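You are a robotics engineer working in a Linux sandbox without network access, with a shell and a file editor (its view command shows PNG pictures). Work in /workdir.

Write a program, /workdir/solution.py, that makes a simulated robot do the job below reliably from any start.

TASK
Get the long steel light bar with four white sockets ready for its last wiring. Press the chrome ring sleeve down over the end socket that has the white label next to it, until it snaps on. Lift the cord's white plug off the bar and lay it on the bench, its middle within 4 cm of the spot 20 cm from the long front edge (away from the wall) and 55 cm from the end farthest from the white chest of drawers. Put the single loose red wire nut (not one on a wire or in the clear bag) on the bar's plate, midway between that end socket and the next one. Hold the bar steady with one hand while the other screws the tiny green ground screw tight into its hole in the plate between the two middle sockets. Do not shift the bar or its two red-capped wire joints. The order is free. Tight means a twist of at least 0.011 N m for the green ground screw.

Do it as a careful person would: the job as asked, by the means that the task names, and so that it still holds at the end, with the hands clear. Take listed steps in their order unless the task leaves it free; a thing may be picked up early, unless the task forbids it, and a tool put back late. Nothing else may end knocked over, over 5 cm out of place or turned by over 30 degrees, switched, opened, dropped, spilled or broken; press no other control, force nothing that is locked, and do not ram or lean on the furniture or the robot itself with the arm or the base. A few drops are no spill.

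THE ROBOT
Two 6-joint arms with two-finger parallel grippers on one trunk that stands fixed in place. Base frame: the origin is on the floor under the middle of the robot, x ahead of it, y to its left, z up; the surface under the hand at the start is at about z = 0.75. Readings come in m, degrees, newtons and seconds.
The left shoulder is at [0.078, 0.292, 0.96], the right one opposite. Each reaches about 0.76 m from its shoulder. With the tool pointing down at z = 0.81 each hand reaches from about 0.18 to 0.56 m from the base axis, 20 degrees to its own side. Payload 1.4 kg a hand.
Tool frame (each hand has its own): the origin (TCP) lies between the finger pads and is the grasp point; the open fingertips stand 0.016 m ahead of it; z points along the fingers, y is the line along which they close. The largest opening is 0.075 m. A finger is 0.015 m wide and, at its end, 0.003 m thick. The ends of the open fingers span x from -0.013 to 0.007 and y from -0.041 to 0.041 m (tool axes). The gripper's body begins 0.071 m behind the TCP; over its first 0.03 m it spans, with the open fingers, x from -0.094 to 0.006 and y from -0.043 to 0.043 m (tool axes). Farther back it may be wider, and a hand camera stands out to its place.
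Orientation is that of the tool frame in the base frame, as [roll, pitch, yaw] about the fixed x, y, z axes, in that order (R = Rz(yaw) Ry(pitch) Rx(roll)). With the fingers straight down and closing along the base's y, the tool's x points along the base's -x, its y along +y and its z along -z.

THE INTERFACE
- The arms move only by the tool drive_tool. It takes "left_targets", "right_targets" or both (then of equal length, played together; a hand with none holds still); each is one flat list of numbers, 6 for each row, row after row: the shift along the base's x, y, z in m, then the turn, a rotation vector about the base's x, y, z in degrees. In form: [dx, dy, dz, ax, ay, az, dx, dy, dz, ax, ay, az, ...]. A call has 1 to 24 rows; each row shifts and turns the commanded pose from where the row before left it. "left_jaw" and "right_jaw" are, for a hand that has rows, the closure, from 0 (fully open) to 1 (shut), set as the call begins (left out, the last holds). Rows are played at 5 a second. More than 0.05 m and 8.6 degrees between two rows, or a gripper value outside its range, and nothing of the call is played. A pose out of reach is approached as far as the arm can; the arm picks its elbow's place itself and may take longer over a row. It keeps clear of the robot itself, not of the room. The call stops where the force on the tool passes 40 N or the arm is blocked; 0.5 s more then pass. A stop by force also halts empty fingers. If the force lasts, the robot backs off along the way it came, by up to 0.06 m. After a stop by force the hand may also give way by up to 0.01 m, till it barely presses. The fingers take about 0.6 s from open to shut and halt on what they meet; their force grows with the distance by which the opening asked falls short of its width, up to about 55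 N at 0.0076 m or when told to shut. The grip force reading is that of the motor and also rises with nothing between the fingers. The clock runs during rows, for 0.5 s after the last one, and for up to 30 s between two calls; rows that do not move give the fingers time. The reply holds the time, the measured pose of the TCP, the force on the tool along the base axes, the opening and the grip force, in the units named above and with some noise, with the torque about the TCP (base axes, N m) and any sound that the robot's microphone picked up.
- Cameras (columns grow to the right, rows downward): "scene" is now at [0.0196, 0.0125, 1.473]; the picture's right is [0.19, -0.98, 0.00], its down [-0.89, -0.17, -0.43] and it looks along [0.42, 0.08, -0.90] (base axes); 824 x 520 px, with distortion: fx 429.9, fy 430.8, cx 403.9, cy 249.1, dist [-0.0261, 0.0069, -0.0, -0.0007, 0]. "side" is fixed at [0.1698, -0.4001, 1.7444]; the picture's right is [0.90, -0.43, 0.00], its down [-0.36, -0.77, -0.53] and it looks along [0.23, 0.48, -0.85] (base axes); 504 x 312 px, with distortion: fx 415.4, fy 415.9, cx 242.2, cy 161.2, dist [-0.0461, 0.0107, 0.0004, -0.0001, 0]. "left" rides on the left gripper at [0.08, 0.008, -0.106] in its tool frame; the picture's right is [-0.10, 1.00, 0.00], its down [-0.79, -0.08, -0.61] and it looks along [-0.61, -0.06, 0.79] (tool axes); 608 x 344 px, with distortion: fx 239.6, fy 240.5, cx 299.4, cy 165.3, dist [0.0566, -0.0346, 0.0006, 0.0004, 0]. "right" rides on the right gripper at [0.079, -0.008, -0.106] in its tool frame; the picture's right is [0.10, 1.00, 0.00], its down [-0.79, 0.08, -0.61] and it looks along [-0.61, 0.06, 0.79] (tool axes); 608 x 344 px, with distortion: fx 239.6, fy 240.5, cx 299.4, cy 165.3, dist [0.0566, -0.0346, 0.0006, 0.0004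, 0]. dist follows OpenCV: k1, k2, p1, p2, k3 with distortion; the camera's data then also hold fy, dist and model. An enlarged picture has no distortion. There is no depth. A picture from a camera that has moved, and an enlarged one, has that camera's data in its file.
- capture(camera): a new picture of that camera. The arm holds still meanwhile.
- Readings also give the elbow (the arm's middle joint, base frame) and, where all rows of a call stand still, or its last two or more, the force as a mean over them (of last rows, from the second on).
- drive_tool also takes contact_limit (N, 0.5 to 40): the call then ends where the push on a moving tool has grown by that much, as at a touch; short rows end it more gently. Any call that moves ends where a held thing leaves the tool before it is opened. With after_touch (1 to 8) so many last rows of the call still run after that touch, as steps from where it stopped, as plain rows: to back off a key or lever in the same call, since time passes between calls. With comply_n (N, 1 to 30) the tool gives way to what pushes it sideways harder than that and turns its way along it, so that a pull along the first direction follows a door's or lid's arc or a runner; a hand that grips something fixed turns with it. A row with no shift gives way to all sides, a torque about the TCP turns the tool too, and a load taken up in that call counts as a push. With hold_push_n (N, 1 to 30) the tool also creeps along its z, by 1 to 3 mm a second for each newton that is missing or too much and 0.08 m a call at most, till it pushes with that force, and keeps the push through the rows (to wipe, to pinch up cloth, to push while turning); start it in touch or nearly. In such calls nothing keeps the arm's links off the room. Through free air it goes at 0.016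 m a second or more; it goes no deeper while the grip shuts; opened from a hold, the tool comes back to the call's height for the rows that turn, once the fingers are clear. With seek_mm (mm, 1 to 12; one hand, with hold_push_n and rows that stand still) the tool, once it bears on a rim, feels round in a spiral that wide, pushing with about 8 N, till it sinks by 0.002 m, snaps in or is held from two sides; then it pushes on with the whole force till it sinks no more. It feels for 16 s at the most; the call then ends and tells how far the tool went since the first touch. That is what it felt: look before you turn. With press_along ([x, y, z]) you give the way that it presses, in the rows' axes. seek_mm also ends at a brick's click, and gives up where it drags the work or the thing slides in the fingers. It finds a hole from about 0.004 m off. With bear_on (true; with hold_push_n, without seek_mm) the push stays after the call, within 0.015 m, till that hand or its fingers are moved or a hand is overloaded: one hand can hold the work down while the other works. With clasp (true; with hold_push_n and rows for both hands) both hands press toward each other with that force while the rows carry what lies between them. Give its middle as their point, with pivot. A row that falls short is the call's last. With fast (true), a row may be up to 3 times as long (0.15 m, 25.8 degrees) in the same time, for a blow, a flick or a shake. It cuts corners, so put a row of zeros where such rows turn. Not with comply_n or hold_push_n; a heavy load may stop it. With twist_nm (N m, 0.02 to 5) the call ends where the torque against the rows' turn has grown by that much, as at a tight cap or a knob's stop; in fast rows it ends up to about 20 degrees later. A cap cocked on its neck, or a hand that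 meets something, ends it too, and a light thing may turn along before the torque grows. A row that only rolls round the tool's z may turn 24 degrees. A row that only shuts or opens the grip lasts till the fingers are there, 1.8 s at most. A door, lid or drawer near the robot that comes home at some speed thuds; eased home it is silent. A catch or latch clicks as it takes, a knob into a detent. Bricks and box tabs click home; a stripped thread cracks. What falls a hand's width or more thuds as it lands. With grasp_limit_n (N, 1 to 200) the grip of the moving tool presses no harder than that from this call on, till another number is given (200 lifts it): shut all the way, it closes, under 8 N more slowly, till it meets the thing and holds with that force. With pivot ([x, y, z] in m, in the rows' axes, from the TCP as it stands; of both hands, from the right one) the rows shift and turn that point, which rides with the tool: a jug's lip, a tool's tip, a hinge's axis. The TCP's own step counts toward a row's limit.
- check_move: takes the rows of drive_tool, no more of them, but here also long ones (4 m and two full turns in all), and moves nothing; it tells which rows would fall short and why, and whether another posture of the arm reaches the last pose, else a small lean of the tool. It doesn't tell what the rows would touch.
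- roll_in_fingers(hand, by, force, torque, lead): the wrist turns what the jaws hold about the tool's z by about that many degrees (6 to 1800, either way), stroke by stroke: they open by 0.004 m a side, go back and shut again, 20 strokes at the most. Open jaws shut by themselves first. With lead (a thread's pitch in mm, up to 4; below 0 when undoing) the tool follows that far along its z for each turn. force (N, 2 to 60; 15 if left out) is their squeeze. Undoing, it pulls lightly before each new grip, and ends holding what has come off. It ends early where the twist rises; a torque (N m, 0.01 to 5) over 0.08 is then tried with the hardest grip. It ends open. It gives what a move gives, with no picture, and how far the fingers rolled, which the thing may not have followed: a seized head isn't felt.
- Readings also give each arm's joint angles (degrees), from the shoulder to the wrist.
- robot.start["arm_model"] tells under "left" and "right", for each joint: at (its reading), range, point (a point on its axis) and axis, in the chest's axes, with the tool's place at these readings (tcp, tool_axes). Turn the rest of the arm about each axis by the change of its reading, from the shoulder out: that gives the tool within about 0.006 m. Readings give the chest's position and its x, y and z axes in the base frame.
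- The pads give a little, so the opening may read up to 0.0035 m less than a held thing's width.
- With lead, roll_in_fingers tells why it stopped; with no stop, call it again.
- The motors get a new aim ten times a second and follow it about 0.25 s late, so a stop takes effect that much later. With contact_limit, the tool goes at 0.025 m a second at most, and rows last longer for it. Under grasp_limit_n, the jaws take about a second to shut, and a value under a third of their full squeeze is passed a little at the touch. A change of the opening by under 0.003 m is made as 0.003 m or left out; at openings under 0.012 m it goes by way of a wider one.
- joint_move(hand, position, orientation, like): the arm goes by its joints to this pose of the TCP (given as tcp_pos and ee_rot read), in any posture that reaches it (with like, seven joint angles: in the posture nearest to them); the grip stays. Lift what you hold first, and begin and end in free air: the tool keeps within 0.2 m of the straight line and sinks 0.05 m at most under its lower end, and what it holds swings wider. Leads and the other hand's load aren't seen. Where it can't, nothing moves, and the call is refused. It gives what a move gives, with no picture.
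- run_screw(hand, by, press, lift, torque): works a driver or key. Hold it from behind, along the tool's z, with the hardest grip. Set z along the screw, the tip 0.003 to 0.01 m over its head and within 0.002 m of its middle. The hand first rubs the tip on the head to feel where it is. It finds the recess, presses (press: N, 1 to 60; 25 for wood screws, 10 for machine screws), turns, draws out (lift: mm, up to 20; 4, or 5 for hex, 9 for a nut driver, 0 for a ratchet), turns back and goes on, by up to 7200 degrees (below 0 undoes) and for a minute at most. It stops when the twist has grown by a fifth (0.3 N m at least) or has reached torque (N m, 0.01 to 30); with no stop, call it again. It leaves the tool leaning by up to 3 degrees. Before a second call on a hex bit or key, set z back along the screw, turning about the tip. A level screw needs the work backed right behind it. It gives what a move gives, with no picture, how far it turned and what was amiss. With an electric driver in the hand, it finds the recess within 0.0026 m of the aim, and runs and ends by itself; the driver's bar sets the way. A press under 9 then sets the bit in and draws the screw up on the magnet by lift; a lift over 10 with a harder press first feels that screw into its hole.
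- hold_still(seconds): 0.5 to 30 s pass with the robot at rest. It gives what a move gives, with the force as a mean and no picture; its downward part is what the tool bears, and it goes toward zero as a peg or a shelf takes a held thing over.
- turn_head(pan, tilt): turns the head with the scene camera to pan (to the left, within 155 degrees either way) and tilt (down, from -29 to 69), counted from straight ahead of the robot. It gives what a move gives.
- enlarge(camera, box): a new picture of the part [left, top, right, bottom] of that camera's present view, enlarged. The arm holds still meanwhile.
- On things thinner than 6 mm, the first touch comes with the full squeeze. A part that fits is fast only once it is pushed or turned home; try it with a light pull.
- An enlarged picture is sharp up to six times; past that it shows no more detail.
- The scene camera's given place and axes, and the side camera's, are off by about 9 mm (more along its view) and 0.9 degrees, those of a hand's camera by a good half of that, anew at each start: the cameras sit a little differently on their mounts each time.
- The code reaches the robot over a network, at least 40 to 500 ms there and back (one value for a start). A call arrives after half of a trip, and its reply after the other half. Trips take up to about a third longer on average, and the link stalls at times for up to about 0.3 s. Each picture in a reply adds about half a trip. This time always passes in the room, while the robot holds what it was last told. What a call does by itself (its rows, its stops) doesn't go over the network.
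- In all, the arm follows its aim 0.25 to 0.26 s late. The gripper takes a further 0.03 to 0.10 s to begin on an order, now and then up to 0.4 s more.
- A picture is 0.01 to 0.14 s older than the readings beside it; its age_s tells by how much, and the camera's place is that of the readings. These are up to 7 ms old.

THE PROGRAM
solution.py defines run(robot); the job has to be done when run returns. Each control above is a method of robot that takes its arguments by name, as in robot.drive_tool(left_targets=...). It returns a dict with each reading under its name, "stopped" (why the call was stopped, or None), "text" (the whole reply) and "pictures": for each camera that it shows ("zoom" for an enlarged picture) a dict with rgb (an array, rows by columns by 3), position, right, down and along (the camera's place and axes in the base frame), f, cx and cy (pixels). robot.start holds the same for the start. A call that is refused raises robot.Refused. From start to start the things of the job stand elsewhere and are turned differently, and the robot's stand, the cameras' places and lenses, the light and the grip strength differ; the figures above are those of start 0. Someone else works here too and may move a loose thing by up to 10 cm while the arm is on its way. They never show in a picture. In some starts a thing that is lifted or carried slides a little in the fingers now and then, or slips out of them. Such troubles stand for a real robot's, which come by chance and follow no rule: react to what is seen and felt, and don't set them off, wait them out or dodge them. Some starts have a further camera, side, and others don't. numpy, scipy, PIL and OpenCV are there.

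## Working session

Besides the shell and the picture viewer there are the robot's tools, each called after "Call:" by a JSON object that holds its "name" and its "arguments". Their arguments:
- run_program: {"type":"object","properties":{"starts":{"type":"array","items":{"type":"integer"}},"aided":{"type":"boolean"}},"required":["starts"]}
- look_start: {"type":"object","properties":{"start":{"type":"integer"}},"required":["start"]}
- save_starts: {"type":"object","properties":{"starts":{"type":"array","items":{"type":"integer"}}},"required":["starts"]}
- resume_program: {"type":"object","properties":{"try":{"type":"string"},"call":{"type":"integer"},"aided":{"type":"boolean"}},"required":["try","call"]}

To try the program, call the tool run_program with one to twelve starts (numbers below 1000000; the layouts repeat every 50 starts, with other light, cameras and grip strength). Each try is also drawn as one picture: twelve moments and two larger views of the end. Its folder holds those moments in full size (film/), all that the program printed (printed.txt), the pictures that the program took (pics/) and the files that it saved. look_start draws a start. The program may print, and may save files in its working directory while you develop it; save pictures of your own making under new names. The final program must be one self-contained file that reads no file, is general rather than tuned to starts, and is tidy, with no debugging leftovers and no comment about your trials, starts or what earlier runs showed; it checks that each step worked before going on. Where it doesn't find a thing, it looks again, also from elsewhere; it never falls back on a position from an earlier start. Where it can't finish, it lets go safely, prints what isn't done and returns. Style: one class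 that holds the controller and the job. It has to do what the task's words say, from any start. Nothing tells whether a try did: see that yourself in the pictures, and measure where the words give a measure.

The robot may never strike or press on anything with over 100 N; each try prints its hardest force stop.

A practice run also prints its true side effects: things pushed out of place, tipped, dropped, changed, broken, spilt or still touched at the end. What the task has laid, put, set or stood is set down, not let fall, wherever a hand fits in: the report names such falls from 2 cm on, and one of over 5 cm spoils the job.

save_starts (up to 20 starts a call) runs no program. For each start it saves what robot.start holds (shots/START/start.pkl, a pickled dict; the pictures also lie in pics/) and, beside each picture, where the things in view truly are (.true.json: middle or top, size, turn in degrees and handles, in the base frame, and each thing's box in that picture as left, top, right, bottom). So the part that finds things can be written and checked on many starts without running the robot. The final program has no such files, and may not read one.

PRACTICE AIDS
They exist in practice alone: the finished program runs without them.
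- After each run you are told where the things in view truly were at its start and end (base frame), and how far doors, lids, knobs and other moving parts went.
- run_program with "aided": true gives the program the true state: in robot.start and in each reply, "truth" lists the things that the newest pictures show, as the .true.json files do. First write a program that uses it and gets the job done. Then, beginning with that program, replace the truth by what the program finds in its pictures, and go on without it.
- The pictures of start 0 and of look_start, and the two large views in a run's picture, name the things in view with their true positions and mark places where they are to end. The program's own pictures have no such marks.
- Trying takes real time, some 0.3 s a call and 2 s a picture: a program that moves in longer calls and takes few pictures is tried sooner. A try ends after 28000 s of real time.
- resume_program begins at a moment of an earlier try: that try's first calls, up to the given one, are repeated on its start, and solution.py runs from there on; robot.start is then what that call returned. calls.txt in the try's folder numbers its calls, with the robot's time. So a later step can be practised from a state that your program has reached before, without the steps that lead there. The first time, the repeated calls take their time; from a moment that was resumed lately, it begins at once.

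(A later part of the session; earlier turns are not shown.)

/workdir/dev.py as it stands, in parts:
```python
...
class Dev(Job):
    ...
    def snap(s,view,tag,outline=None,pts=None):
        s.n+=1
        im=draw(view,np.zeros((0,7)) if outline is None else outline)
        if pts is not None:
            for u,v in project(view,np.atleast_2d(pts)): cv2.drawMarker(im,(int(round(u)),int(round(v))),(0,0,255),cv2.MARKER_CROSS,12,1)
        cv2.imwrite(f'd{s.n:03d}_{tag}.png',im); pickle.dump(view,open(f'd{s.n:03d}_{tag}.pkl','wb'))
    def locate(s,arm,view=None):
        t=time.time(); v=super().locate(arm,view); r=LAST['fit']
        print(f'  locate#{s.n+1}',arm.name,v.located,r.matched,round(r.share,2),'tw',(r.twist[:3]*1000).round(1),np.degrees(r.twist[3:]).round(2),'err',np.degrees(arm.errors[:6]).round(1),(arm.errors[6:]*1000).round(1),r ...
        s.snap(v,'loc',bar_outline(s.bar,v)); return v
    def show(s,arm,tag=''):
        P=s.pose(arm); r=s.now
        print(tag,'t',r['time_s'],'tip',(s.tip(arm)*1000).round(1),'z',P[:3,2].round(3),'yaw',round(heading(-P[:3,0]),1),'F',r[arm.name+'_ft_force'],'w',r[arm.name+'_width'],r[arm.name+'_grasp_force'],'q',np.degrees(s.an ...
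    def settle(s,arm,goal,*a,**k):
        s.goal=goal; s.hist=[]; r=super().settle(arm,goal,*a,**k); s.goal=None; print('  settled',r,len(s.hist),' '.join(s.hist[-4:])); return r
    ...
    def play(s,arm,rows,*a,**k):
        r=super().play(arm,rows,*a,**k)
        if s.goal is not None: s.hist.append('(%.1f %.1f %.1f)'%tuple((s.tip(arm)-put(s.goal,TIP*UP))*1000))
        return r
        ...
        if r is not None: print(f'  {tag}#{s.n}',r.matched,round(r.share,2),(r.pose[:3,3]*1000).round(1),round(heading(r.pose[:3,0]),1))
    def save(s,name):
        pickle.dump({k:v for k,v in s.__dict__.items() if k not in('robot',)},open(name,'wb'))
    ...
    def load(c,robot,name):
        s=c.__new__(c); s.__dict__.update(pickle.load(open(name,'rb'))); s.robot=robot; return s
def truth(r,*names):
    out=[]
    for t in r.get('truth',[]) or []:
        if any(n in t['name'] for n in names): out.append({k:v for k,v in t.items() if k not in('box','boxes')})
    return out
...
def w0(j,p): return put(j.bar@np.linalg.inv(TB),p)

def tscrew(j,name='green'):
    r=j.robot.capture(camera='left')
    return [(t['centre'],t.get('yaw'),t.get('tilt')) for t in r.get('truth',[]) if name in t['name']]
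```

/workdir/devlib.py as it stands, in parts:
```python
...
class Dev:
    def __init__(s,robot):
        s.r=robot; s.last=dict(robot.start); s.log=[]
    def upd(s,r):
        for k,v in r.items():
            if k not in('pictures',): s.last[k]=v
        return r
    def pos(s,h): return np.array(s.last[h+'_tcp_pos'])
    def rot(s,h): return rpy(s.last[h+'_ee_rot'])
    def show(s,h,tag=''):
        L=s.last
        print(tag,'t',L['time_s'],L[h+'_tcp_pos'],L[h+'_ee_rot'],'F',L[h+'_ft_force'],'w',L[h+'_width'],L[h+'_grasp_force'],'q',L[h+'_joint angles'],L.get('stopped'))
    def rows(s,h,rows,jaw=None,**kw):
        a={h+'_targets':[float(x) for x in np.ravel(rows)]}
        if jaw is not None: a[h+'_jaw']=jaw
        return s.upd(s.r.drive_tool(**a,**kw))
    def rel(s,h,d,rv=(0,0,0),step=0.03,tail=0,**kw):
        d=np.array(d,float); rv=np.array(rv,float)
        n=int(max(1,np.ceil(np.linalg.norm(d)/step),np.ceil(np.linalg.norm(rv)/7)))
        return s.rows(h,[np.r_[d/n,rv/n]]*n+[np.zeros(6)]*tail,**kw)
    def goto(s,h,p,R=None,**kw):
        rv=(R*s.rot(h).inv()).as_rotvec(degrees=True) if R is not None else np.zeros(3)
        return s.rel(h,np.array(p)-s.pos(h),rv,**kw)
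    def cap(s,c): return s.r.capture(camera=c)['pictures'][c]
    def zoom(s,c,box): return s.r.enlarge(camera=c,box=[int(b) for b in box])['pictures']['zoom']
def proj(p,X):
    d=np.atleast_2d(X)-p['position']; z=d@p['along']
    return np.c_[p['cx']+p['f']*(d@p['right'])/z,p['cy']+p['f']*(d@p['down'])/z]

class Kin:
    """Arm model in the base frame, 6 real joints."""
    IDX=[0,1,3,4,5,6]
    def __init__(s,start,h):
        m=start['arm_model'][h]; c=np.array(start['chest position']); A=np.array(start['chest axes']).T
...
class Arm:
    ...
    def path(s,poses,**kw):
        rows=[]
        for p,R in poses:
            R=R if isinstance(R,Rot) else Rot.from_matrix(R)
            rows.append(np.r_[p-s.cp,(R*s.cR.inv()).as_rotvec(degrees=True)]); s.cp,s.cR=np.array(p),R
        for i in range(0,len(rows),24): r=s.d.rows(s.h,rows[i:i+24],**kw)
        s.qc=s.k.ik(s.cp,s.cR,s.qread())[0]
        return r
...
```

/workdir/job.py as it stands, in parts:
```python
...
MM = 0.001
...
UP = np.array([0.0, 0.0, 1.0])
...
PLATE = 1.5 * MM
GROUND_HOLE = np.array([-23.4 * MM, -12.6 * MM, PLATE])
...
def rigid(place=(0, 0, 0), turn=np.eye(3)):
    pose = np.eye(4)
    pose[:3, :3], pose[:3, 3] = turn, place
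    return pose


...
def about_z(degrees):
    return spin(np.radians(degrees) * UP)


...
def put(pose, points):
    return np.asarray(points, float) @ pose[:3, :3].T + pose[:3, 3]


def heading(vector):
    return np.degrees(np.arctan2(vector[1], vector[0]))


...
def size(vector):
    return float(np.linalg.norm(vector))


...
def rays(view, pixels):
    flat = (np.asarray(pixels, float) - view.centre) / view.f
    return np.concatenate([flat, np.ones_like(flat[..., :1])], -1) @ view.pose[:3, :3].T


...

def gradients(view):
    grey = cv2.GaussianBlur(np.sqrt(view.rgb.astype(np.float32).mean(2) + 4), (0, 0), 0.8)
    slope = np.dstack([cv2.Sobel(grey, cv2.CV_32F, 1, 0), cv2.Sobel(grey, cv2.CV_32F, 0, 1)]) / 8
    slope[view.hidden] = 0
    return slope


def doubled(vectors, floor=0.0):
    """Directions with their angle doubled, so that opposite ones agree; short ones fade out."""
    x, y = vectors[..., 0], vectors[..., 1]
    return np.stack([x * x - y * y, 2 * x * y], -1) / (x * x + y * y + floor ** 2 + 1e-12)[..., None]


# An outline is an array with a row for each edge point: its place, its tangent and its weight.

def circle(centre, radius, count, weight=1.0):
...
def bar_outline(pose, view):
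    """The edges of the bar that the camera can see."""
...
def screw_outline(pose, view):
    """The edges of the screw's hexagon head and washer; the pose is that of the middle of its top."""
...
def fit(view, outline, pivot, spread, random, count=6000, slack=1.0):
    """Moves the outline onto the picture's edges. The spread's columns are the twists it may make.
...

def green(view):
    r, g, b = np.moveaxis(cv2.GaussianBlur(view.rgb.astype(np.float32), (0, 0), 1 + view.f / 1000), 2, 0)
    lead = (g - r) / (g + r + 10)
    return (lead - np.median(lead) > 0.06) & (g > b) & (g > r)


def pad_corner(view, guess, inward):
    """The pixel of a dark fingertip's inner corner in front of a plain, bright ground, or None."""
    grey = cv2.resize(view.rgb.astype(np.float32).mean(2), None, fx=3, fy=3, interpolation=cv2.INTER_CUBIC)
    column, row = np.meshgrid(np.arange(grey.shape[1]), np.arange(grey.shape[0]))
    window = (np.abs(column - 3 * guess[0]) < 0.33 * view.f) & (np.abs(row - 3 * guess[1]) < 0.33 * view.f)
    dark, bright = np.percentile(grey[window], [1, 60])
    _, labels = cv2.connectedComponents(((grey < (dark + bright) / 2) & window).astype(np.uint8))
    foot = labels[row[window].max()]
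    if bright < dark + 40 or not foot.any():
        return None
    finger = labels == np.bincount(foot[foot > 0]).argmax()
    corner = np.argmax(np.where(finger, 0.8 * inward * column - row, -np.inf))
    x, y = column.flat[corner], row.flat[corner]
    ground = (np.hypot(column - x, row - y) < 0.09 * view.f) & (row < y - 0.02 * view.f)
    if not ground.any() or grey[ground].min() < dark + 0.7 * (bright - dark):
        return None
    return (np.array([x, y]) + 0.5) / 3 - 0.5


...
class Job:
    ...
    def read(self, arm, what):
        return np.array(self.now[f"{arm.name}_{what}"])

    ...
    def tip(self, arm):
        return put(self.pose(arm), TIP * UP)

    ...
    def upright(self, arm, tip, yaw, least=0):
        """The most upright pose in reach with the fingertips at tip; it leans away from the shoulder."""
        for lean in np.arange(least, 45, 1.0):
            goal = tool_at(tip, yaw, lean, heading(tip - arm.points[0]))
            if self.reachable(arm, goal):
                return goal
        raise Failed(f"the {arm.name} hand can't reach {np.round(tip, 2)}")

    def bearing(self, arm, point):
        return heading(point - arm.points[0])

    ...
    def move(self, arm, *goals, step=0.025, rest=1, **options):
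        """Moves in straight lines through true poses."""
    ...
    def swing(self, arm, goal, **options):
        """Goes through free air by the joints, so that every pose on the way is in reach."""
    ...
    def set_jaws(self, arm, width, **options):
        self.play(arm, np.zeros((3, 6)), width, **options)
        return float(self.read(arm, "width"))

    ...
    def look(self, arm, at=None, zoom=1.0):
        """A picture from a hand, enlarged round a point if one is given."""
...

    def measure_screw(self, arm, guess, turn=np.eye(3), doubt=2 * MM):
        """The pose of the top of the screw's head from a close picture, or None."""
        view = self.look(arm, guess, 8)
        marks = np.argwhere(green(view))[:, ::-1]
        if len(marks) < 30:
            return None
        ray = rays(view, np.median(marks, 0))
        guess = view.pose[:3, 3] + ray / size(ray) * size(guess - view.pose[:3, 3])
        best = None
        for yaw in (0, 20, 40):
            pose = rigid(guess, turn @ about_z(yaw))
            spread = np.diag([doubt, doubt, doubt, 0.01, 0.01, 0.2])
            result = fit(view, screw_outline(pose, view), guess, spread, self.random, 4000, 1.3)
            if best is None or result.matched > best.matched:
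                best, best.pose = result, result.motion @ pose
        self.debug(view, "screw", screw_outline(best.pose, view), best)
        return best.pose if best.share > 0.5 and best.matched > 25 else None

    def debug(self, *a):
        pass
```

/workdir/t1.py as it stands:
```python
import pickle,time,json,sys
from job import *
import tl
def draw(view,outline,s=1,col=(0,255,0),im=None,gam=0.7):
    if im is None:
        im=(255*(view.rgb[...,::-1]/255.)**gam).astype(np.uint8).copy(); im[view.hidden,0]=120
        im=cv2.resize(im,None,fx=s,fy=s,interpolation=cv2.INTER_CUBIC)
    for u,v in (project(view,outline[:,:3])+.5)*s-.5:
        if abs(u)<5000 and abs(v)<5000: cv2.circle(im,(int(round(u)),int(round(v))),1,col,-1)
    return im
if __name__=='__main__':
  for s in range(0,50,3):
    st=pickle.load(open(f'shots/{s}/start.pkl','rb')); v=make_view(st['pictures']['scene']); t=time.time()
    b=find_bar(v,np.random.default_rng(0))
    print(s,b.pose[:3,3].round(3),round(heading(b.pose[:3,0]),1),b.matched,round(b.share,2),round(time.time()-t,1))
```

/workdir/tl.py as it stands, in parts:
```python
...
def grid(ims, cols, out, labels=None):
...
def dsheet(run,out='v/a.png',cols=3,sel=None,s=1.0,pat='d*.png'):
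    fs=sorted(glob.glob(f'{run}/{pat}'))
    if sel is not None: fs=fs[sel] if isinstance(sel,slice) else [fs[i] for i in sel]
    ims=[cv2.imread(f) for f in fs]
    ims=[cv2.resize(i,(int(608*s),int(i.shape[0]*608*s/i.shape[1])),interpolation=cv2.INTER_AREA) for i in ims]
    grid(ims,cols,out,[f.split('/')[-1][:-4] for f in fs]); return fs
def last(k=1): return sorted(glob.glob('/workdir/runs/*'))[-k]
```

View /workdir/v/a.png

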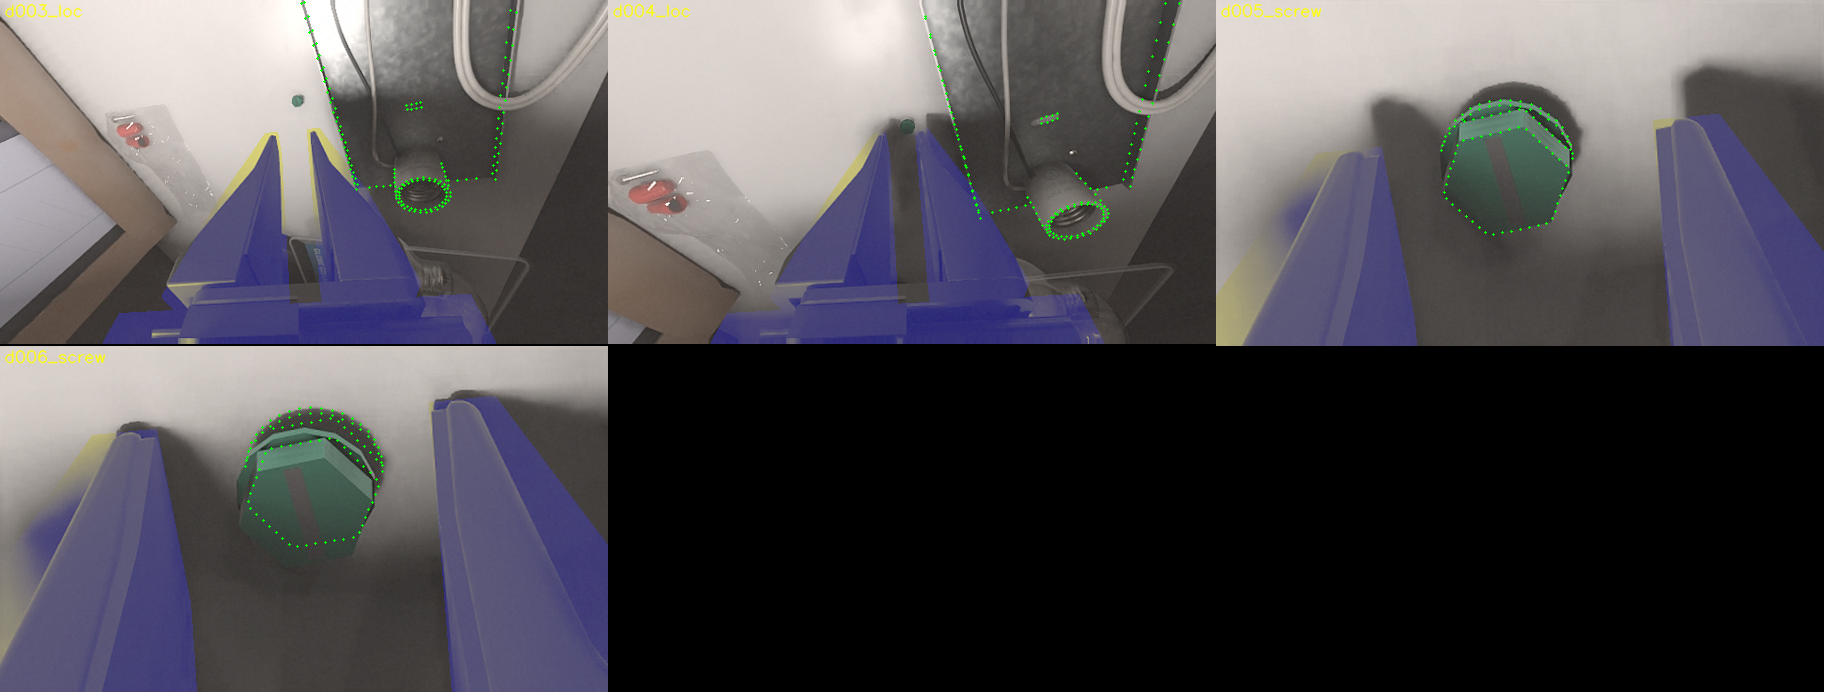

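```bash
cd /workdir; python3 - <<'EOF'
s=open('job.py').read()
a=s.index("def gradients("); b=s.index("def doubled(")
s=s[:a]+'''def gradients(view):
    """The slope of the picture's brightness, or of its tint (if it has one) where that is steeper."""
    def slope_of(image):
        return np.dstack([cv2.Sobel(image, cv2.CV_32F, 1, 0), cv2.Sobel(image, cv2.CV_32F, 0, 1)]) / 8

    slope = slope_of(cv2.GaussianBlur(np.sqrt(view.rgb.astype(np.float32).mean(2) + 4), (0, 0), 0.8))
    if hasattr(view, "tint"):
        tint = slope_of(view.tint)
        slope = np.where(np.linalg.norm(tint, axis=2, keepdims=True) > np.linalg.norm(slope, axis=2, keepdims=True),
                         tint, slope)
    slope[view.hidden] = 0
    return slope


'''+s[b:]
a=s.index("def green("); b=s.index("def pad_corner(")
s=s[:a]+'''def greenness(view):
    r, g, _ = np.moveaxis(cv2.GaussianBlur(view.rgb.astype(np.float32), (0, 0), 0.7 + view.f / 2000), 2, 0)
    lead = (g - r) / (g + r + 10)
    return lead - np.median(lead)


def fit_screw(view, guess, turn, random):
    """Fits the screw's head, about as far off as the guess, to the green patch of a close picture."""
    green = greenness(view)
    marks = np.argwhere((green > max(0.03, 0.3 * np.percentile(green, 99.5))) & ~view.hidden)[:, ::-1]
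    if len(marks) < 30:
        return None
    view.tint = 30 * green
    ray = rays(view, np.median(marks, 0))
    ray /= size(ray)
    top = view.pose[:3, 3] + ray * (guess - view.pose[:3, 3]) @ np.outer(ray, ray) + 0.5 * MM * turn[:, 2]
    spread = np.diag([0.8 * MM, 0.8 * MM, 0.8 * MM, 0.01, 0.01, 0.2])
    spread[:3, :3] += 2 * MM * np.outer(ray, ray)
    best = None
    for yaw in (0, 20, 40):
        pose = rigid(top, turn @ about_z(yaw))
        result = fit(view, screw_outline(pose, view), top, spread, random, 4000, 1.3)
        if best is None or result.matched > best.matched:
            best, best.pose = result, result.motion @ pose
    return best


'''+s[b:]
s=s.replace("top = view.pose[:3, 3] + ray * (guess - view.pose[:3, 3]) @ np.outer(ray, ray) + 0.5","top = view.pose[:3, 3] + ray * size(guess - view.pose[:3, 3]) + 0.5")
a=s.index("    def measure_screw("); b=s.index("    def debug(")
s=s[:a]+'''    def measure_screw(self, arm, guess, turn=np.eye(3)):
        """The pose of the top of the screw's head from a close picture, or None."""
        view = self.look(arm, guess, 8)
        best = fit_screw(view, guess, turn, self.random)
        self.debug(view, "screw", best and screw_outline(best.pose, view), best)
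        return best.pose if best and best.share > 0.5 and best.matched > 25 else None

'''+s[b:]
open('job.py','w').write(s)
EOF
cat > t5.py <<'EOF'
from dev import *
from tl import grid
P,poses=pickle.load(open('ba2.pkl','rb')); rng=np.random.default_rng(0)
S=np.array([-143.2,78.55,6.])*MM; ims=[]
bar=pickle.load(open('runs/013_start0/state.pkl','rb'))['bar']
for run,n in (('013',17),('013',19),('013',21),('013',23),('013',25),('011',5),('011',7),('012',5),('015',5),('015',6)):
    v=pickle.load(open(f'runs/{run}_start0/d{n:03d}_screw.pkl','rb')); v.pose=poses.get(f'{run}d{n-1:03d}',np.linalg.inv(bar)@v.pose)
    if run=='011': v.hidden[:]=False
    out=[]
    for k in range(3):
        r=fit_screw(v,S+rng.normal(size=3)*.002,np.eye(3),rng); out.append((((r.pose[:3,3]-S)*1000).round(1).tolist(),r.matched))
    print(run,n,out,round(r.share,2)); ims.append(draw(v,screw_outline(r.pose,v),1.4,gam=.5)[60:420,245:605])
grid(ims,5,'v/a.png')
EOF
python3 t5.py
```

```text
013 17 [([0.1, -0.3, 0.9], 80), ([-0.0, -0.2, 0.6], 79), ([0.0, -0.2, 0.7], 80)] 0.85
013 19 [([0.1, 0.4, 1.0], 83), ([0.1, 0.4, 1.0], 81), ([0.1, 0.4, 1.0], 78)] 0.83
013 21 [([0.2, 0.2, 0.2], 88), ([0.2, 0.2, 0.1], 88), ([0.2, 0.2, 0.2], 88)] 0.94
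013 23 [([-0.6, 0.9, -0.9], 79), ([-0.6, 0.8, -0.8], 78), ([-0.6, 0.8, -0.8], 79)] 0.84
013 25 [([0.2, 0.0, -1.1], 83), ([0.1, -0.0, -1.0], 81), ([0.2, -0.0, -1.0], 81)] 0.84
011 5 [([1.1, -0.3, -1.8], 82), ([1.4, -0.4, -2.4], 84), ([1.2, -0.3, -2.1], 84)] 0.89
011 7 [([0.7, -0.2, -1.5], 82), ([0.6, -0.2, -1.4], 81), ([0.6, -0.2, -1.4], 82)] 0.81
012 5 [([0.5, -0.2, -1.0], 80), ([0.5, -0.2, -1.0], 82), ([0.5, -0.3, -1.0], 80)] 0.79
015 5 [([1.5, 0.2, 0.4], 87), ([1.5, 0.2, 0.4], 86), ([1.5, 0.2, 0.4], 87)] 0.91
015 6 [([3.5, -0.3, 0.8], 94), ([3.5, -0.3, 0.8], 95), ([3.5, -0.3, 0.8], 95)] 0.92
```

View /workdir/v/a.png

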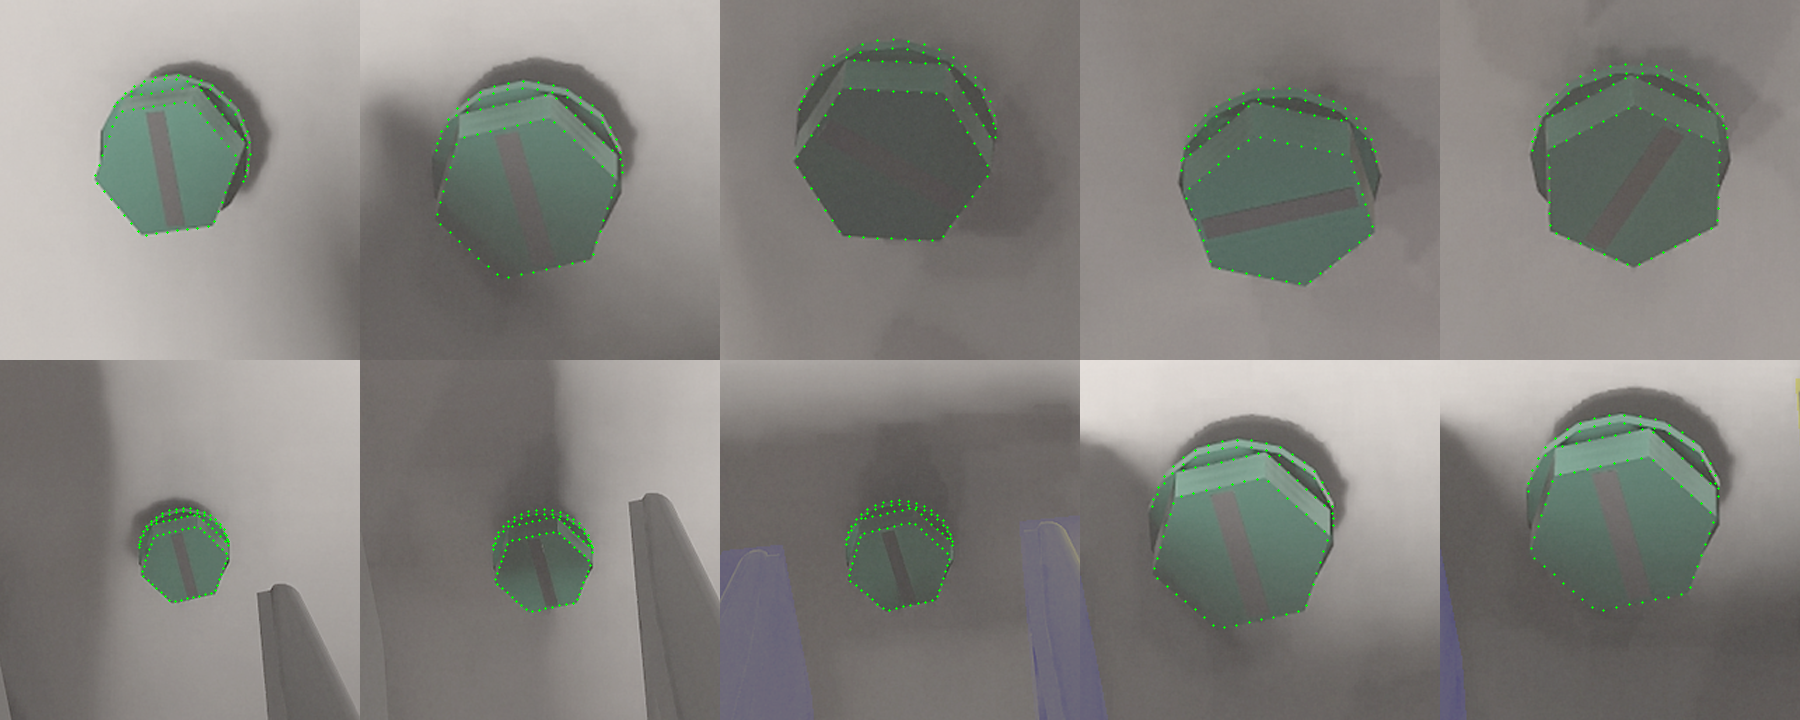

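Call:
{"name": "resume_program", "arguments": {"try": "runs/013_start0", "call": 13, "aided": true}}

```text
start 0: the program crashed; ended at 73 s after 26 calls; force stops 0; side effects: ground screw is still touched; picture: runs/016_start0/film.png
truly, at the start (base frame, m): fourth lampholder middle [0.529, -0.147, 0.767], turned to 0.0 degrees (shut -2.0, open 2.0); extension cord plug middle [0.506, -0.038, 0.76], turned -121.0 degrees; bench top top [0.46, -0.11, 0.75], turned -90.0 degrees; spare wire nut middle [0.312, -0.083, 0.762], turned -38.0 degrees; light bar last gap top [0.514, -0.076, 0.752], turned -84.0 degrees; vanity light bar middle [0.507, 0.069, 0.76], turned -84.0 degrees; wire nut middle [0.428, 0.068, 0.757], turned -127.0 degrees; black wire splice middle [0.437, 0.062, 0.757], turned -127.0 degrees; wire nut middle [0.418, 0.044, 0.757], turned -152.0 degrees; white wire splice middle [0.423, 0.035, 0.757], turned -152.0 degrees; second lampholder middle [0.499, 0.142, 0.767], turned to 0.0 degrees (shut -2.0, open 2.0); white lead middle [0.494, 0.016, 0.78]; black lead middle [0.501, 0.012, 0.784]; live cord tail middle [0.447, 0.001, 0.753]; plug-in lampholder middle [0.49, -0.645, 0.803], turned -90.0 degrees; neutral cord tail middle [0.431, -0.015, 0.753]
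truly, at the end (base frame, m): fourth lampholder middle [0.529, -0.147, 0.767], turned to 0.0 degrees (shut -2.0, open 2.0); extension cord plug middle [0.506, -0.038, 0.76], turned -121.0 degrees; bench top top [0.46, -0.11, 0.75], turned -90.0 degrees; spare wire nut middle [0.312, -0.083, 0.762], turned -38.0 degrees; light bar last gap top [0.514, -0.076, 0.752], turned -84.0 degrees; vanity light bar middle [0.507, 0.069, 0.76], turned -84.0 degrees; green ground screw middle [0.569, 0.22, 0.753], turned -97.0 degrees; second lampholder middle [0.499, 0.142, 0.767], turned to 0.0 degrees (shut -2.0, open 2.0); first lampholder middle [0.485, 0.286, 0.767], turned to 0.0 degrees (shut -2.0, open 2.0); hardware bag middle [0.74, 0.281, 0.758]; globe bulb middle [0.509, 0.391, 0.791], turned 88.0 degrees; spare wire nut middle [0.759, 0.224, 0.756], turned 106.0 degrees; mounting screw middle [0.762, 0.211, 0.753], turned 179.0 degrees; spare wire nut middle [0.766, 0.239, 0.756], turned 75.0 degrees; wire nut middle [0.428, 0.068, 0.757], turned -127.0 degrees; bulb blister pack middle [0.509, 0.421, 0.771], turned -2.0 degrees
truly, parts that move: fourth lampholder turns from -2 (shut) to 2 (open) degrees: 0 at the start, 0 to 0 on the way, 0 at the end; second lampholder turns from -2 (shut) to 2 (open) degrees: 0 at the start, 0 to 0 on the way, 0 at the end; first lampholder turns from -2 (shut) to 2 (open) degrees: 0 at the start, 0 to 0 on the way, 0 at the end; third lampholder turns from -2 (shut) to 2 (open) degrees: 0 at the start, 0 to 0 on the way, 0 at the end
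  locate#3 left True 92 0.63 tw [-0.6  1.4 -1.9] [ 0.21 -0.21 -0.03] err [-0.8 -0.6 -0.2 -0.3  0.4 -2.7] [ 4.1  4.6 -2.4] 1.5
  locate#4 left True 98 0.7 tw [-1.6  0.9  0.5] [ 0.02  0.51 -0.02] err [-0.8 -0.5 -0.5 -0.7  0.4 -2.7] [ 3.3  3.8 -2.6] 1.0
  settled True 3 (0.1 1.9 2.8) (0.7 1.6 2.7) (-0.0 0.8 -0.5)
  screw#5 86 0.91 [581.7 232.9 756.5] 31.1
rel [-1.0119  0.5811  6.9976]
  settled False 14 (1.2 0.7 -0.3) (1.1 0.6 -0.2) (-6.0 -1.1 0.7) (-2.2 -1.1 0.3)
  screw#6 87 0.91 [580.8 231.8 756.8] 29.4
rel [-1.3305 -1.367   0.0717]
 t 69.1 tip [579.5 230.4 753.7] z [-0.003 -0.003 -1.   ] yaw 83.2 F [-7.1, 0.6, 0.6] w 0.0182 0.0 q [ 3. 73. 37. 70. 90. 86.] None
  locate#7 left True 81 0.6 tw [-0.5 -2.4  0.2] [ 0.06  0.17 -0.28] err [-1.2 -0.4 -0.7 -0.8  0.4 -2.8] [ 2.6  3.1 -2.8] 1.3
 t 69.1 tip [580.2 232.8 753.5] z [ 0.    -0.004 -1.   ] yaw 83.5 F [-7.1, 0.6, 0.6] w 0.0182 0.0 q [ 3. 73. 37. 70. 90. 86.] None
0.0065
 t 72.7 tip [580.4 234.2 753.4] z [-0.001 -0.002 -1.   ] yaw 83.5 F [-0.4, 0.0, 0.7] w 0.0065 32.4 q [ 3. 73. 36. 71. 90. 86.] None
time_s: 72.7
left_tcp_pos: [0.5707, 0.2199, 0.7663]
left_ee_rot: [178.1, -0.5, -94.9]
left_ft_force: [-0.4, 0.0, 0.7]
left_mean force: [-0.1, 0.21, 0.67]
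left_wrist_torque: [0.03, 0.02, -0.01]
left_width: 0.0065
left_grasp_force: 32.4
left_joint angles: [3.9, 73.5, 0.0, 36.8, 71.6, 89.6, 89.0]
left_elbow: [0.332, 0.2809, 1.035]
right_tcp_pos: [0.2937, -0.4491, 0.9577]
right_ee_rot: [179.4, 0.0, 143.8]
right_ft_force: [1.4, -1.1, -0.2]
right_mean force: [1.98, -1.04, 0.23]
right_wrist_torque: [-0.03, -0.03, 0.03]
right_width: 0.075
right_grasp_force: 0.0
right_joint angles: [-33.4, 10.8, 0.0, 9
  screw#8 17 0.29 [578.4 232.3 756.7] 58.8
Traceback (most recent call last):
  File "solution.py", line 17, in run
    P=j.measure_screw(L,s); print('in hand',put(np.linalg.inv(j.pose(L)),P[:3,3])*1000); print(tscrew(j))
                                                                         ~^^^^^^
TypeError: 'NoneType' object is not subscriptable
```

```bash
cd /workdir; python3 -c "
from tl import *
dsheet(last(),cols=3,sel=slice(2,None))"; grep -n hold_still $(ls -d runs/* | tail -1)/calls.txt; head -12 $(ls -d runs/* | tail -1)/printed.txt
```

```text
13:13 32.3 s hold_still
  locate#3 left True 92 0.63 tw [-0.6  1.4 -1.9] [ 0.21 -0.21 -0.03] err [-0.8 -0.6 -0.2 -0.3  0.4 -2.7] [ 4.1  4.6 -2.4] 1.5
  locate#4 left True 98 0.7 tw [-1.6  0.9  0.5] [ 0.02  0.51 -0.02] err [-0.8 -0.5 -0.5 -0.7  0.4 -2.7] [ 3.3  3.8 -2.6] 1.0
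  settled True 3 (0.1 1.9 2.8) (0.7 1.6 2.7) (-0.0 0.8 -0.5)
  screw#5 86 0.91 [581.7 232.9 756.5] 31.1
rel [-1.0119  0.5811  6.9976]
  settled False 14 (1.2 0.7 -0.3) (1.1 0.6 -0.2) (-6.0 -1.1 0.7) (-2.2 -1.1 0.3)
  screw#6 87 0.91 [580.8 231.8 756.8] 29.4
rel [-1.3305 -1.367   0.0717]
 t 69.1 tip [579.5 230.4 753.7] z [-0.003 -0.003 -1.   ] yaw 83.2 F [-7.1, 0.6, 0.6] w 0.0182 0.0 q [ 3. 73. 37. 70. 90. 86.] None
  locate#7 left True 81 0.6 tw [-0.5 -2.4  0.2] [ 0.06  0.17 -0.28] err [-1.2 -0.4 -0.7 -0.8  0.4 -2.8] [ 2.6  3.1 -2.8] 1.3
 t 69.1 tip [580.2 232.8 753.5] z [ 0.    -0.004 -1.   ] yaw 83.5 F [-7.1, 0.6, 0.6] w 0.0182 0.0 q [ 3. 73. 37. 70. 90. 86.] None
0.0065
```

View /workdir/v/a.png

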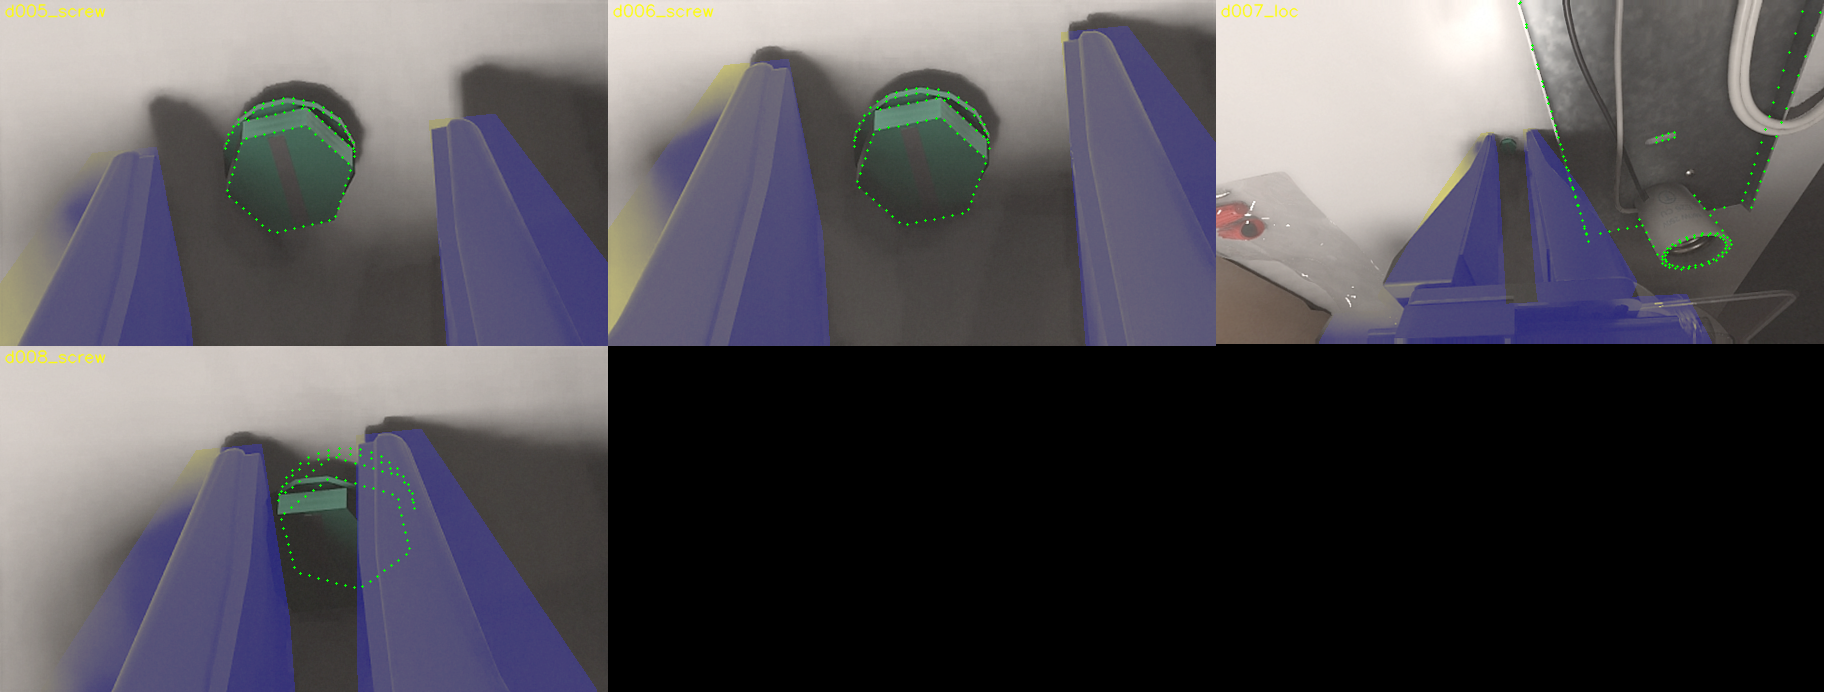

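```bash
cd /workdir; python3 - <<'EOF'
s=open('dev.py').read()
a=s.index("    def save(s,name)"); b=s.index("def truth(")
s=s[:a]+'''    def __init__(s,robot):
        super().__init__(robot); s.calls=0; s.robot=Proxy(robot,s)
    def dump(s):
        import os,copy
        os.makedirs('st',exist_ok=True)
        d={k:v for k,v in s.__dict__.items() if k not in('robot','goal')}
        d['now']={k:v for k,v in s.now.items() if k not in('pictures','truth')}
        class P(pickle.Pickler):
            def persistent_id(self,o):
                if isinstance(o,np.ndarray) and o.size>100000:
                    import hashlib; h=hashlib.md5(o.tobytes()).hexdigest(); f=f'/workdir/heavy/{h}.npy'
                    if not os.path.exists(f): np.save(f,o)
                    return f
        with open(f'st/{s.calls}.pkl','wb') as f: P(f).dump(d)
    @classmethod
    def load(c,robot,run,call=None):
        class U(pickle.Unpickler):
            def persistent_load(self,f): return np.load(f)
        s=c.__new__(c)
        if call is None: s.__dict__.update(pickle.load(open(run,'rb'))); s.calls=13
        else:
            import glob
            s.__dict__.update(U(open(glob.glob(f'/workdir/runs/{run:03d}_*/st/{call}.pkl')[0],'rb')).load())
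        s.robot=Proxy(robot,s); return s
    def mark(s,tag): s.dump(); print('== MARK',tag,s.calls)
class Proxy:
    def __init__(s,r,j): s.r=r; s.j=j; s.start=r.start; s.Refused=getattr(r,'Refused',Exception)
    def __getattr__(s,n):
        def f(**k):
            s.j.dump(); out=getattr(s.r,n)(**k); s.j.calls+=1; return out
        return f
'''+s[b:]
s+='''
def brief(r):
    keys=('time_s','left_','right_','chest','head')
    return ' | '.join(l for l in r['text'].split('\\n') if not l.startswith(keys))[:700]
'''
open('dev.py','w').write(s)
EOF
mkdir -p heavy
cat > solution.py <<'EOF'
import sys
sys.path.insert(0,'/workdir')
from dev import *
def run(robot):
    j=Dev.load(robot,'/workdir/runs/013_start0/state.pkl'); L=j.left; R=j.right
    s=w0(j,[0.57,0.22,0.756]); yaw=j.bearing(L,s)+90
    j.swing(L,j.upright(L,s+[-.02,0,0.06],yaw,15),width=0.018); j.locate(L)
    # right hand takes the flange
    f=put(j.bar,[0.185,-0.0522,PLATE]); ry=heading(j.bar[:3,0])
    j.swing(R,j.upright(R,f+[0,0,.09],ry),width=0.016); j.locate(R)
    j.move(R,j.upright(R,f+[0,0,.02],ry),step=.01); j.locate(R)
    j.settle(R,j.upright(R,f+[0,0,.011],ry),1*MM,2*MM); j.locate(R)
    j.settle(R,j.upright(R,f+[0,0,.003],ry),1*MM,1.5*MM); j.locate(R); j.show(R)
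    print(j.set_jaws(R,0,grasp_limit_n=25)); j.show(R)
    r=j.play(R,np.zeros((10,6)),hold_push_n=8,bear_on=True); j.show(R); print(brief(r)); j.locate(R); j.show(R)
    j.snap(j.look(R,j.tip(R),4),'hold')
    j.mark('held')
    j.move(L,j.upright(L,s+[0,0,0.016],yaw),step=0.01); j.locate(L)
    j.settle(L,j.upright(L,s+[0,0,0.005],yaw),2*MM,2*MM)
    for k in range(4):
        P=j.measure_screw(L,s); s=P[:3,3]; want=s-3.2*MM*UP
        print('rel',(j.tip(L)-want)*1000)
        if k and abs((j.tip(L)-want)[2])<.001: break
        j.settle(L,j.upright(L,want,yaw),1.3*MM,.7*MM)
    j.inhand=put(np.linalg.inv(j.pose(L)),s)*[1,0,1]; print('in hand',j.inhand)
    print(j.set_jaws(L,0,grasp_limit_n=30)); j.show(L)
    j.move(L,j.upright(L,s+[-.02,0,0.06],yaw,15),step=0.008); j.show(L); print(tscrew(j))
    j.snap(j.look(L,j.tip(L),9),'inhand',pts=put(j.pose(L),j.inhand))
    h=put(j.bar,GROUND_HOLE)
    j.swing(L,j.upright(L,h+[0,0,.06],30)); j.locate(L)
    j.move(L,j.upright(L,h+[0,0,.02],30),step=.01); j.locate(L); j.show(L); print(tscrew(j))
    j.snap(j.look(L,j.tip(L),6),'inhand',bar_outline(j.bar,L.whole),pts=put(j.pose(L),j.inhand))
    j.mark('over hole')
EOF
```

```text
(no output)
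```

Call:
{"name": "resume_program", "arguments": {"try": "runs/013_start0", "call": 13, "aided": true}}

```text
start 0: the program ran to its end; ended at 99 s after 41 calls; force stops 0; side effects: light bar is still touched; ground screw is still touched; picture: runs/017_start0/film.png
truly, at the start (base frame, m): fourth lampholder middle [0.529, -0.147, 0.767], turned to 0.0 degrees (shut -2.0, open 2.0); extension cord plug middle [0.506, -0.038, 0.76], turned -121.0 degrees; bench top top [0.46, -0.11, 0.75], turned -90.0 degrees; spare wire nut middle [0.312, -0.083, 0.762], turned -38.0 degrees; light bar last gap top [0.514, -0.076, 0.752], turned -84.0 degrees; vanity light bar middle [0.507, 0.069, 0.76], turned -84.0 degrees; wire nut middle [0.428, 0.068, 0.757], turned -127.0 degrees; black wire splice middle [0.437, 0.062, 0.757], turned -127.0 degrees; wire nut middle [0.418, 0.044, 0.757], turned -152.0 degrees; white wire splice middle [0.423, 0.035, 0.757], turned -152.0 degrees; second lampholder middle [0.499, 0.142, 0.767], turned to 0.0 degrees (shut -2.0, open 2.0); white lead middle [0.494, 0.016, 0.78]; black lead middle [0.501, 0.012, 0.784]; live cord tail middle [0.447, 0.001, 0.753]; plug-in lampholder middle [0.49, -0.645, 0.803], turned -90.0 degrees; neutral cord tail middle [0.431, -0.015, 0.753]
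truly, at the end (base frame, m): fourth lampholder middle [0.53, -0.147, 0.767], turned to -0.0 degrees (shut -2.0, open 2.0); extension cord plug middle [0.506, -0.038, 0.76], turned -121.0 degrees; bench top top [0.46, -0.11, 0.75], turned -90.0 degrees; spare wire nut middle [0.312, -0.083, 0.762], turned -38.0 degrees; light bar last gap top [0.514, -0.076, 0.752], turned -84.0 degrees; vanity light bar middle [0.507, 0.07, 0.76], turned -84.0 degrees; green ground screw middle [0.492, 0.092, 0.774], turned -151.0 degrees; second lampholder middle [0.499, 0.142, 0.767], turned to -0.0 degrees (shut -2.0, open 2.0); extension cord middle [0.442, -0.062, 0.754]; black wire splice middle [0.437, 0.062, 0.757], turned -127.0 degrees; split cord end middle [0.438, -0.062, 0.752], turned -90.0 degrees; wire nut middle [0.428, 0.068, 0.757], turned -127.0 degrees; white lead middle [0.494, 0.016, 0.78]; black lead middle [0.501, 0.012, 0.784]; wire nut middle [0.418, 0.044, 0.757], turned -152.0 degrees; third lampholder middle [0.515, -0.003, 0.767], turned to -0.0 degrees (shut -2.0, open 2.0)
truly, parts that move: fourth lampholder turns from -2 (shut) to 2 (open) degrees: 0 at the start, 0 to 0 on the way, -0 at the end; second lampholder turns from -2 (shut) to 2 (open) degrees: 0 at the start, 0 to 0 on the way, -0 at the end; first lampholder turns from -2 (shut) to 2 (open) degrees: 0 at the start, 0 to 0 on the way, -0 at the end; third lampholder turns from -2 (shut) to 2 (open) degrees: 0 at the start, 0 to 0 on the way, -0 at the end
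.1  1.3 -4.2] [17.7  6.7  0.4] 0.9
  locate#5 right True 98 0.77 tw [-1.   0.  -0.5] [-0.01 -0.24 -0.01] err [ 1.4  0.2 -0.5  0.3  1.2 -4.2] [19.5  6.8 -0. ] 0.9
  settled True 3 (0.3 -1.6 3.1) (0.3 -0.2 2.3) (0.2 0.2 1.3)
  locate#6 right True 88 0.64 tw [-0.   0.1 -0.2] [-0.   -0.26  0.01] err [ 1.4  0.3 -0.5  0.6  1.1 -4.2] [20.3  7.1  0.2] 0.9
  settled True 7 (-1.2 0.2 -1.2) (-1.2 -0.0 -1.4) (-1.0 -0.2 -1.3) (-0.4 0.2 -1.0)
  locate#7 right True 85 0.64 tw [ 0.1 -1.  -0.1] [-0.09 -0.1  -0.14] err [ 1.4  0.3 -0.6  0.7  1.  -4.3] [20.5  7.7 -0. ] 1.0
 t 66.3 tip [ 490.6 -105.4  753.9] z [-0.005 -0.003 -1.   ] yaw -82.9 F [-4.1, -0.6, 0.8] w 0.0157 0.1 q [ 19.  49.  83.  48.  90. 102.] None
0.0019
 t 69.5 tip [ 490.7 -105.5  755.6] z [-0.01  -0.005 -1.   ] yaw -83.1 F [-4.5, -1.1, 1.6] w 0.0019 28.2 q [ 19.  49.  83.  48.  90. 102.] None
 t 72.3 tip [ 490.8 -105.3  754.5] z [-0.012 -0.005 -1.   ] yaw -83.1 F [-5.6, -2.9, 8.5] w 0.0019 27.8 q [ 19.  50.  83.  49.  90. 102.] None
right joints allow a turn about the tool's z of: [10.0, -230.0]
  locate#8 right True 85 0.64 tw [ 0.5  0.8 -1.4] [ 0.04 -0.08  0.18] err [ 1.3  0.1 -0.5  0.9  1.  -4.2] [20.4  7.3  0.4] 1.0
 t 72.3 tip [ 491.1 -105.1  755.9] z [-0.009 -0.005 -1.   ] yaw -83.3 F [-5.6, -2.9, 8.5] w 0.0019 27.8 q [ 19.  49.  83.  49.  90. 102.] None
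== MARK held 36
  locate#10 left True 96 0.68 tw [-2.3  0.2  0.4] [ 0.08  0.38 -0.11] err [-1.  -0.5 -0.4 -0.8  0.4 -2.8] [ 3.1  3.1 -2.7] 1.3
  settled True 1 (-0.2 0.4 0.9)
  screw#11 85 0.89 [582. 235. 757.] 31.3
rel [-1.651  -1.7947  7.9089]
  settled True 3 (-1.3 0.5 4.5) (0.6 0.8 3.2) (-0.5 0.4 -0.0)
  screw#12 85 0.89 [582.1 235.  756.9] 31.4
rel [-0.5199 -0.6472  0.1075]
in hand [-0.0007 -0.      0.0129]
0.0065
 t 86.9 tip [581.1 235.7 753.7] z [ 0.003 -0.003 -1.   ] yaw 83.5 F [-4.6, 0.0, 0.3] w 0.0065 34.8 q [ 2. 73. 37. 70. 90. 86.] None
 t 89.7 tip [560.  236.  807.2] z [ 0.237 -0.025 -0.971] yaw 82.9 F [5.2, -1.1, -0.4] w 0.0065 35.0 q [ 2. 45. 80. 42. 89. 85.] None
[([0.546, 0.222, 0.806], -98.0, 14)]
  locate#14 left True 250 0.63 tw [-0.4 -2.3  2.3] [-0.54 -0.26 -0.01] err [-0.8 -0.4 -0.1 -0.8  0.8 -2.6] [ 5.1  5.4 -2.7] 2.1
  locate#15 left True 233 0.66 tw [ 0.1 -0.8  0.3] [ 0.02 -0.07 -0.01] err [-0.9 -0.4 -0.1 -0.8  0.8 -2.7] [ 5.   5.5 -2.4] 1.5
 t 96.8 tip [504.1 105.1 773. ] z [-0.009  0.003 -1.   ] yaw 29.6 F [-7.6, 2.1, 0.5] w 0.0065 34.6 q [20. 66. 45. 69. 90. 50.] None
[([0.492, 0.092, 0.774], -151.0, 1)]
== MARK over hole 54
```

```bash
cd /workdir; python3 -c "
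from tl import *
dsheet(last(),cols=3,sel=slice(2,None))"; cat $(ls -d runs/* | tail -1)/printed.txt | cut -c1-250 | head -24
```

```text
  locate#3 left True 87 0.59 tw [-0.2  1.1 -2.2] [ 0.16  0.01 -0.06] err [-0.9 -0.6 -0.3 -0.5  0.5 -2.8] [ 2.7  4.  -2.6] 1.5
  locate#4 right True 121 0.68 tw [-5.   2.5 -0. ] [0.39 0.34 0.05] err [ 1.4  0.3 -0.3 -0.1  1.3 -4.2] [17.7  6.7  0.4] 0.9
  locate#5 right True 98 0.77 tw [-1.   0.  -0.5] [-0.01 -0.24 -0.01] err [ 1.4  0.2 -0.5  0.3  1.2 -4.2] [19.5  6.8 -0. ] 0.9
  settled True 3 (0.3 -1.6 3.1) (0.3 -0.2 2.3) (0.2 0.2 1.3)
  locate#6 right True 88 0.64 tw [-0.   0.1 -0.2] [-0.   -0.26  0.01] err [ 1.4  0.3 -0.5  0.6  1.1 -4.2] [20.3  7.1  0.2] 0.9
  settled True 7 (-1.2 0.2 -1.2) (-1.2 -0.0 -1.4) (-1.0 -0.2 -1.3) (-0.4 0.2 -1.0)
  locate#7 right True 85 0.64 tw [ 0.1 -1.  -0.1] [-0.09 -0.1  -0.14] err [ 1.4  0.3 -0.6  0.7  1.  -4.3] [20.5  7.7 -0. ] 1.0
 t 66.3 tip [ 490.6 -105.4  753.9] z [-0.005 -0.003 -1.   ] yaw -82.9 F [-4.1, -0.6, 0.8] w 0.0157 0.1 q [ 19.  49.  83.  48.  90. 102.] None
0.0019
 t 69.5 tip [ 490.7 -105.5  755.6] z [-0.01  -0.005 -1.   ] yaw -83.1 F [-4.5, -1.1, 1.6] w 0.0019 28.2 q [ 19.  49.  83.  48.  90. 102.] None
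 t 72.3 tip [ 490.8 -105.3  754.5] z [-0.012 -0.005 -1.   ] yaw -83.1 F [-5.6, -2.9, 8.5] w 0.0019 27.8 q [ 19.  50.  83.  49.  90. 102.] None
right joints allow a turn about the tool's z of: [10.0, -230.0]
  locate#8 right True 85 0.64 tw [ 0.5  0.8 -1.4] [ 0.04 -0.08  0.18] err [ 1.3  0.1 -0.5  0.9  1.  -4.2] [20.4  7.3  0.4] 1.0
 t 72.3 tip [ 491.1 -105.1  755.9] z [-0.009 -0.005 -1.   ] yaw -83.3 F [-5.6, -2.9, 8.5] w 0.0019 27.8 q [ 19.  49.  83.  49.  90. 102.] None
== MARK held 36
  locate#10 left True 96 0.68 tw [-2.3  0.2  0.4] [ 0.08  0.38 -0.11] err [-1.  -0.5 -0.4 -0.8  0.4 -2.8] [ 3.1  3.1 -2.7] 1.3
  settled True 1 (-0.2 0.4 0.9)
  screw#11 85 0.89 [582. 235. 757.] 31.3
rel [-1.651  -1.7947  7.9089]
  settled True 3 (-1.3 0.5 4.5) (0.6 0.8 3.2) (-0.5 0.4 -0.0)
  screw#12 85 0.89 [582.1 235.  756.9] 31.4
rel [-0.5199 -0.6472  0.1075]
in hand [-0.0007 -0.      0.0129]
0.0065
```

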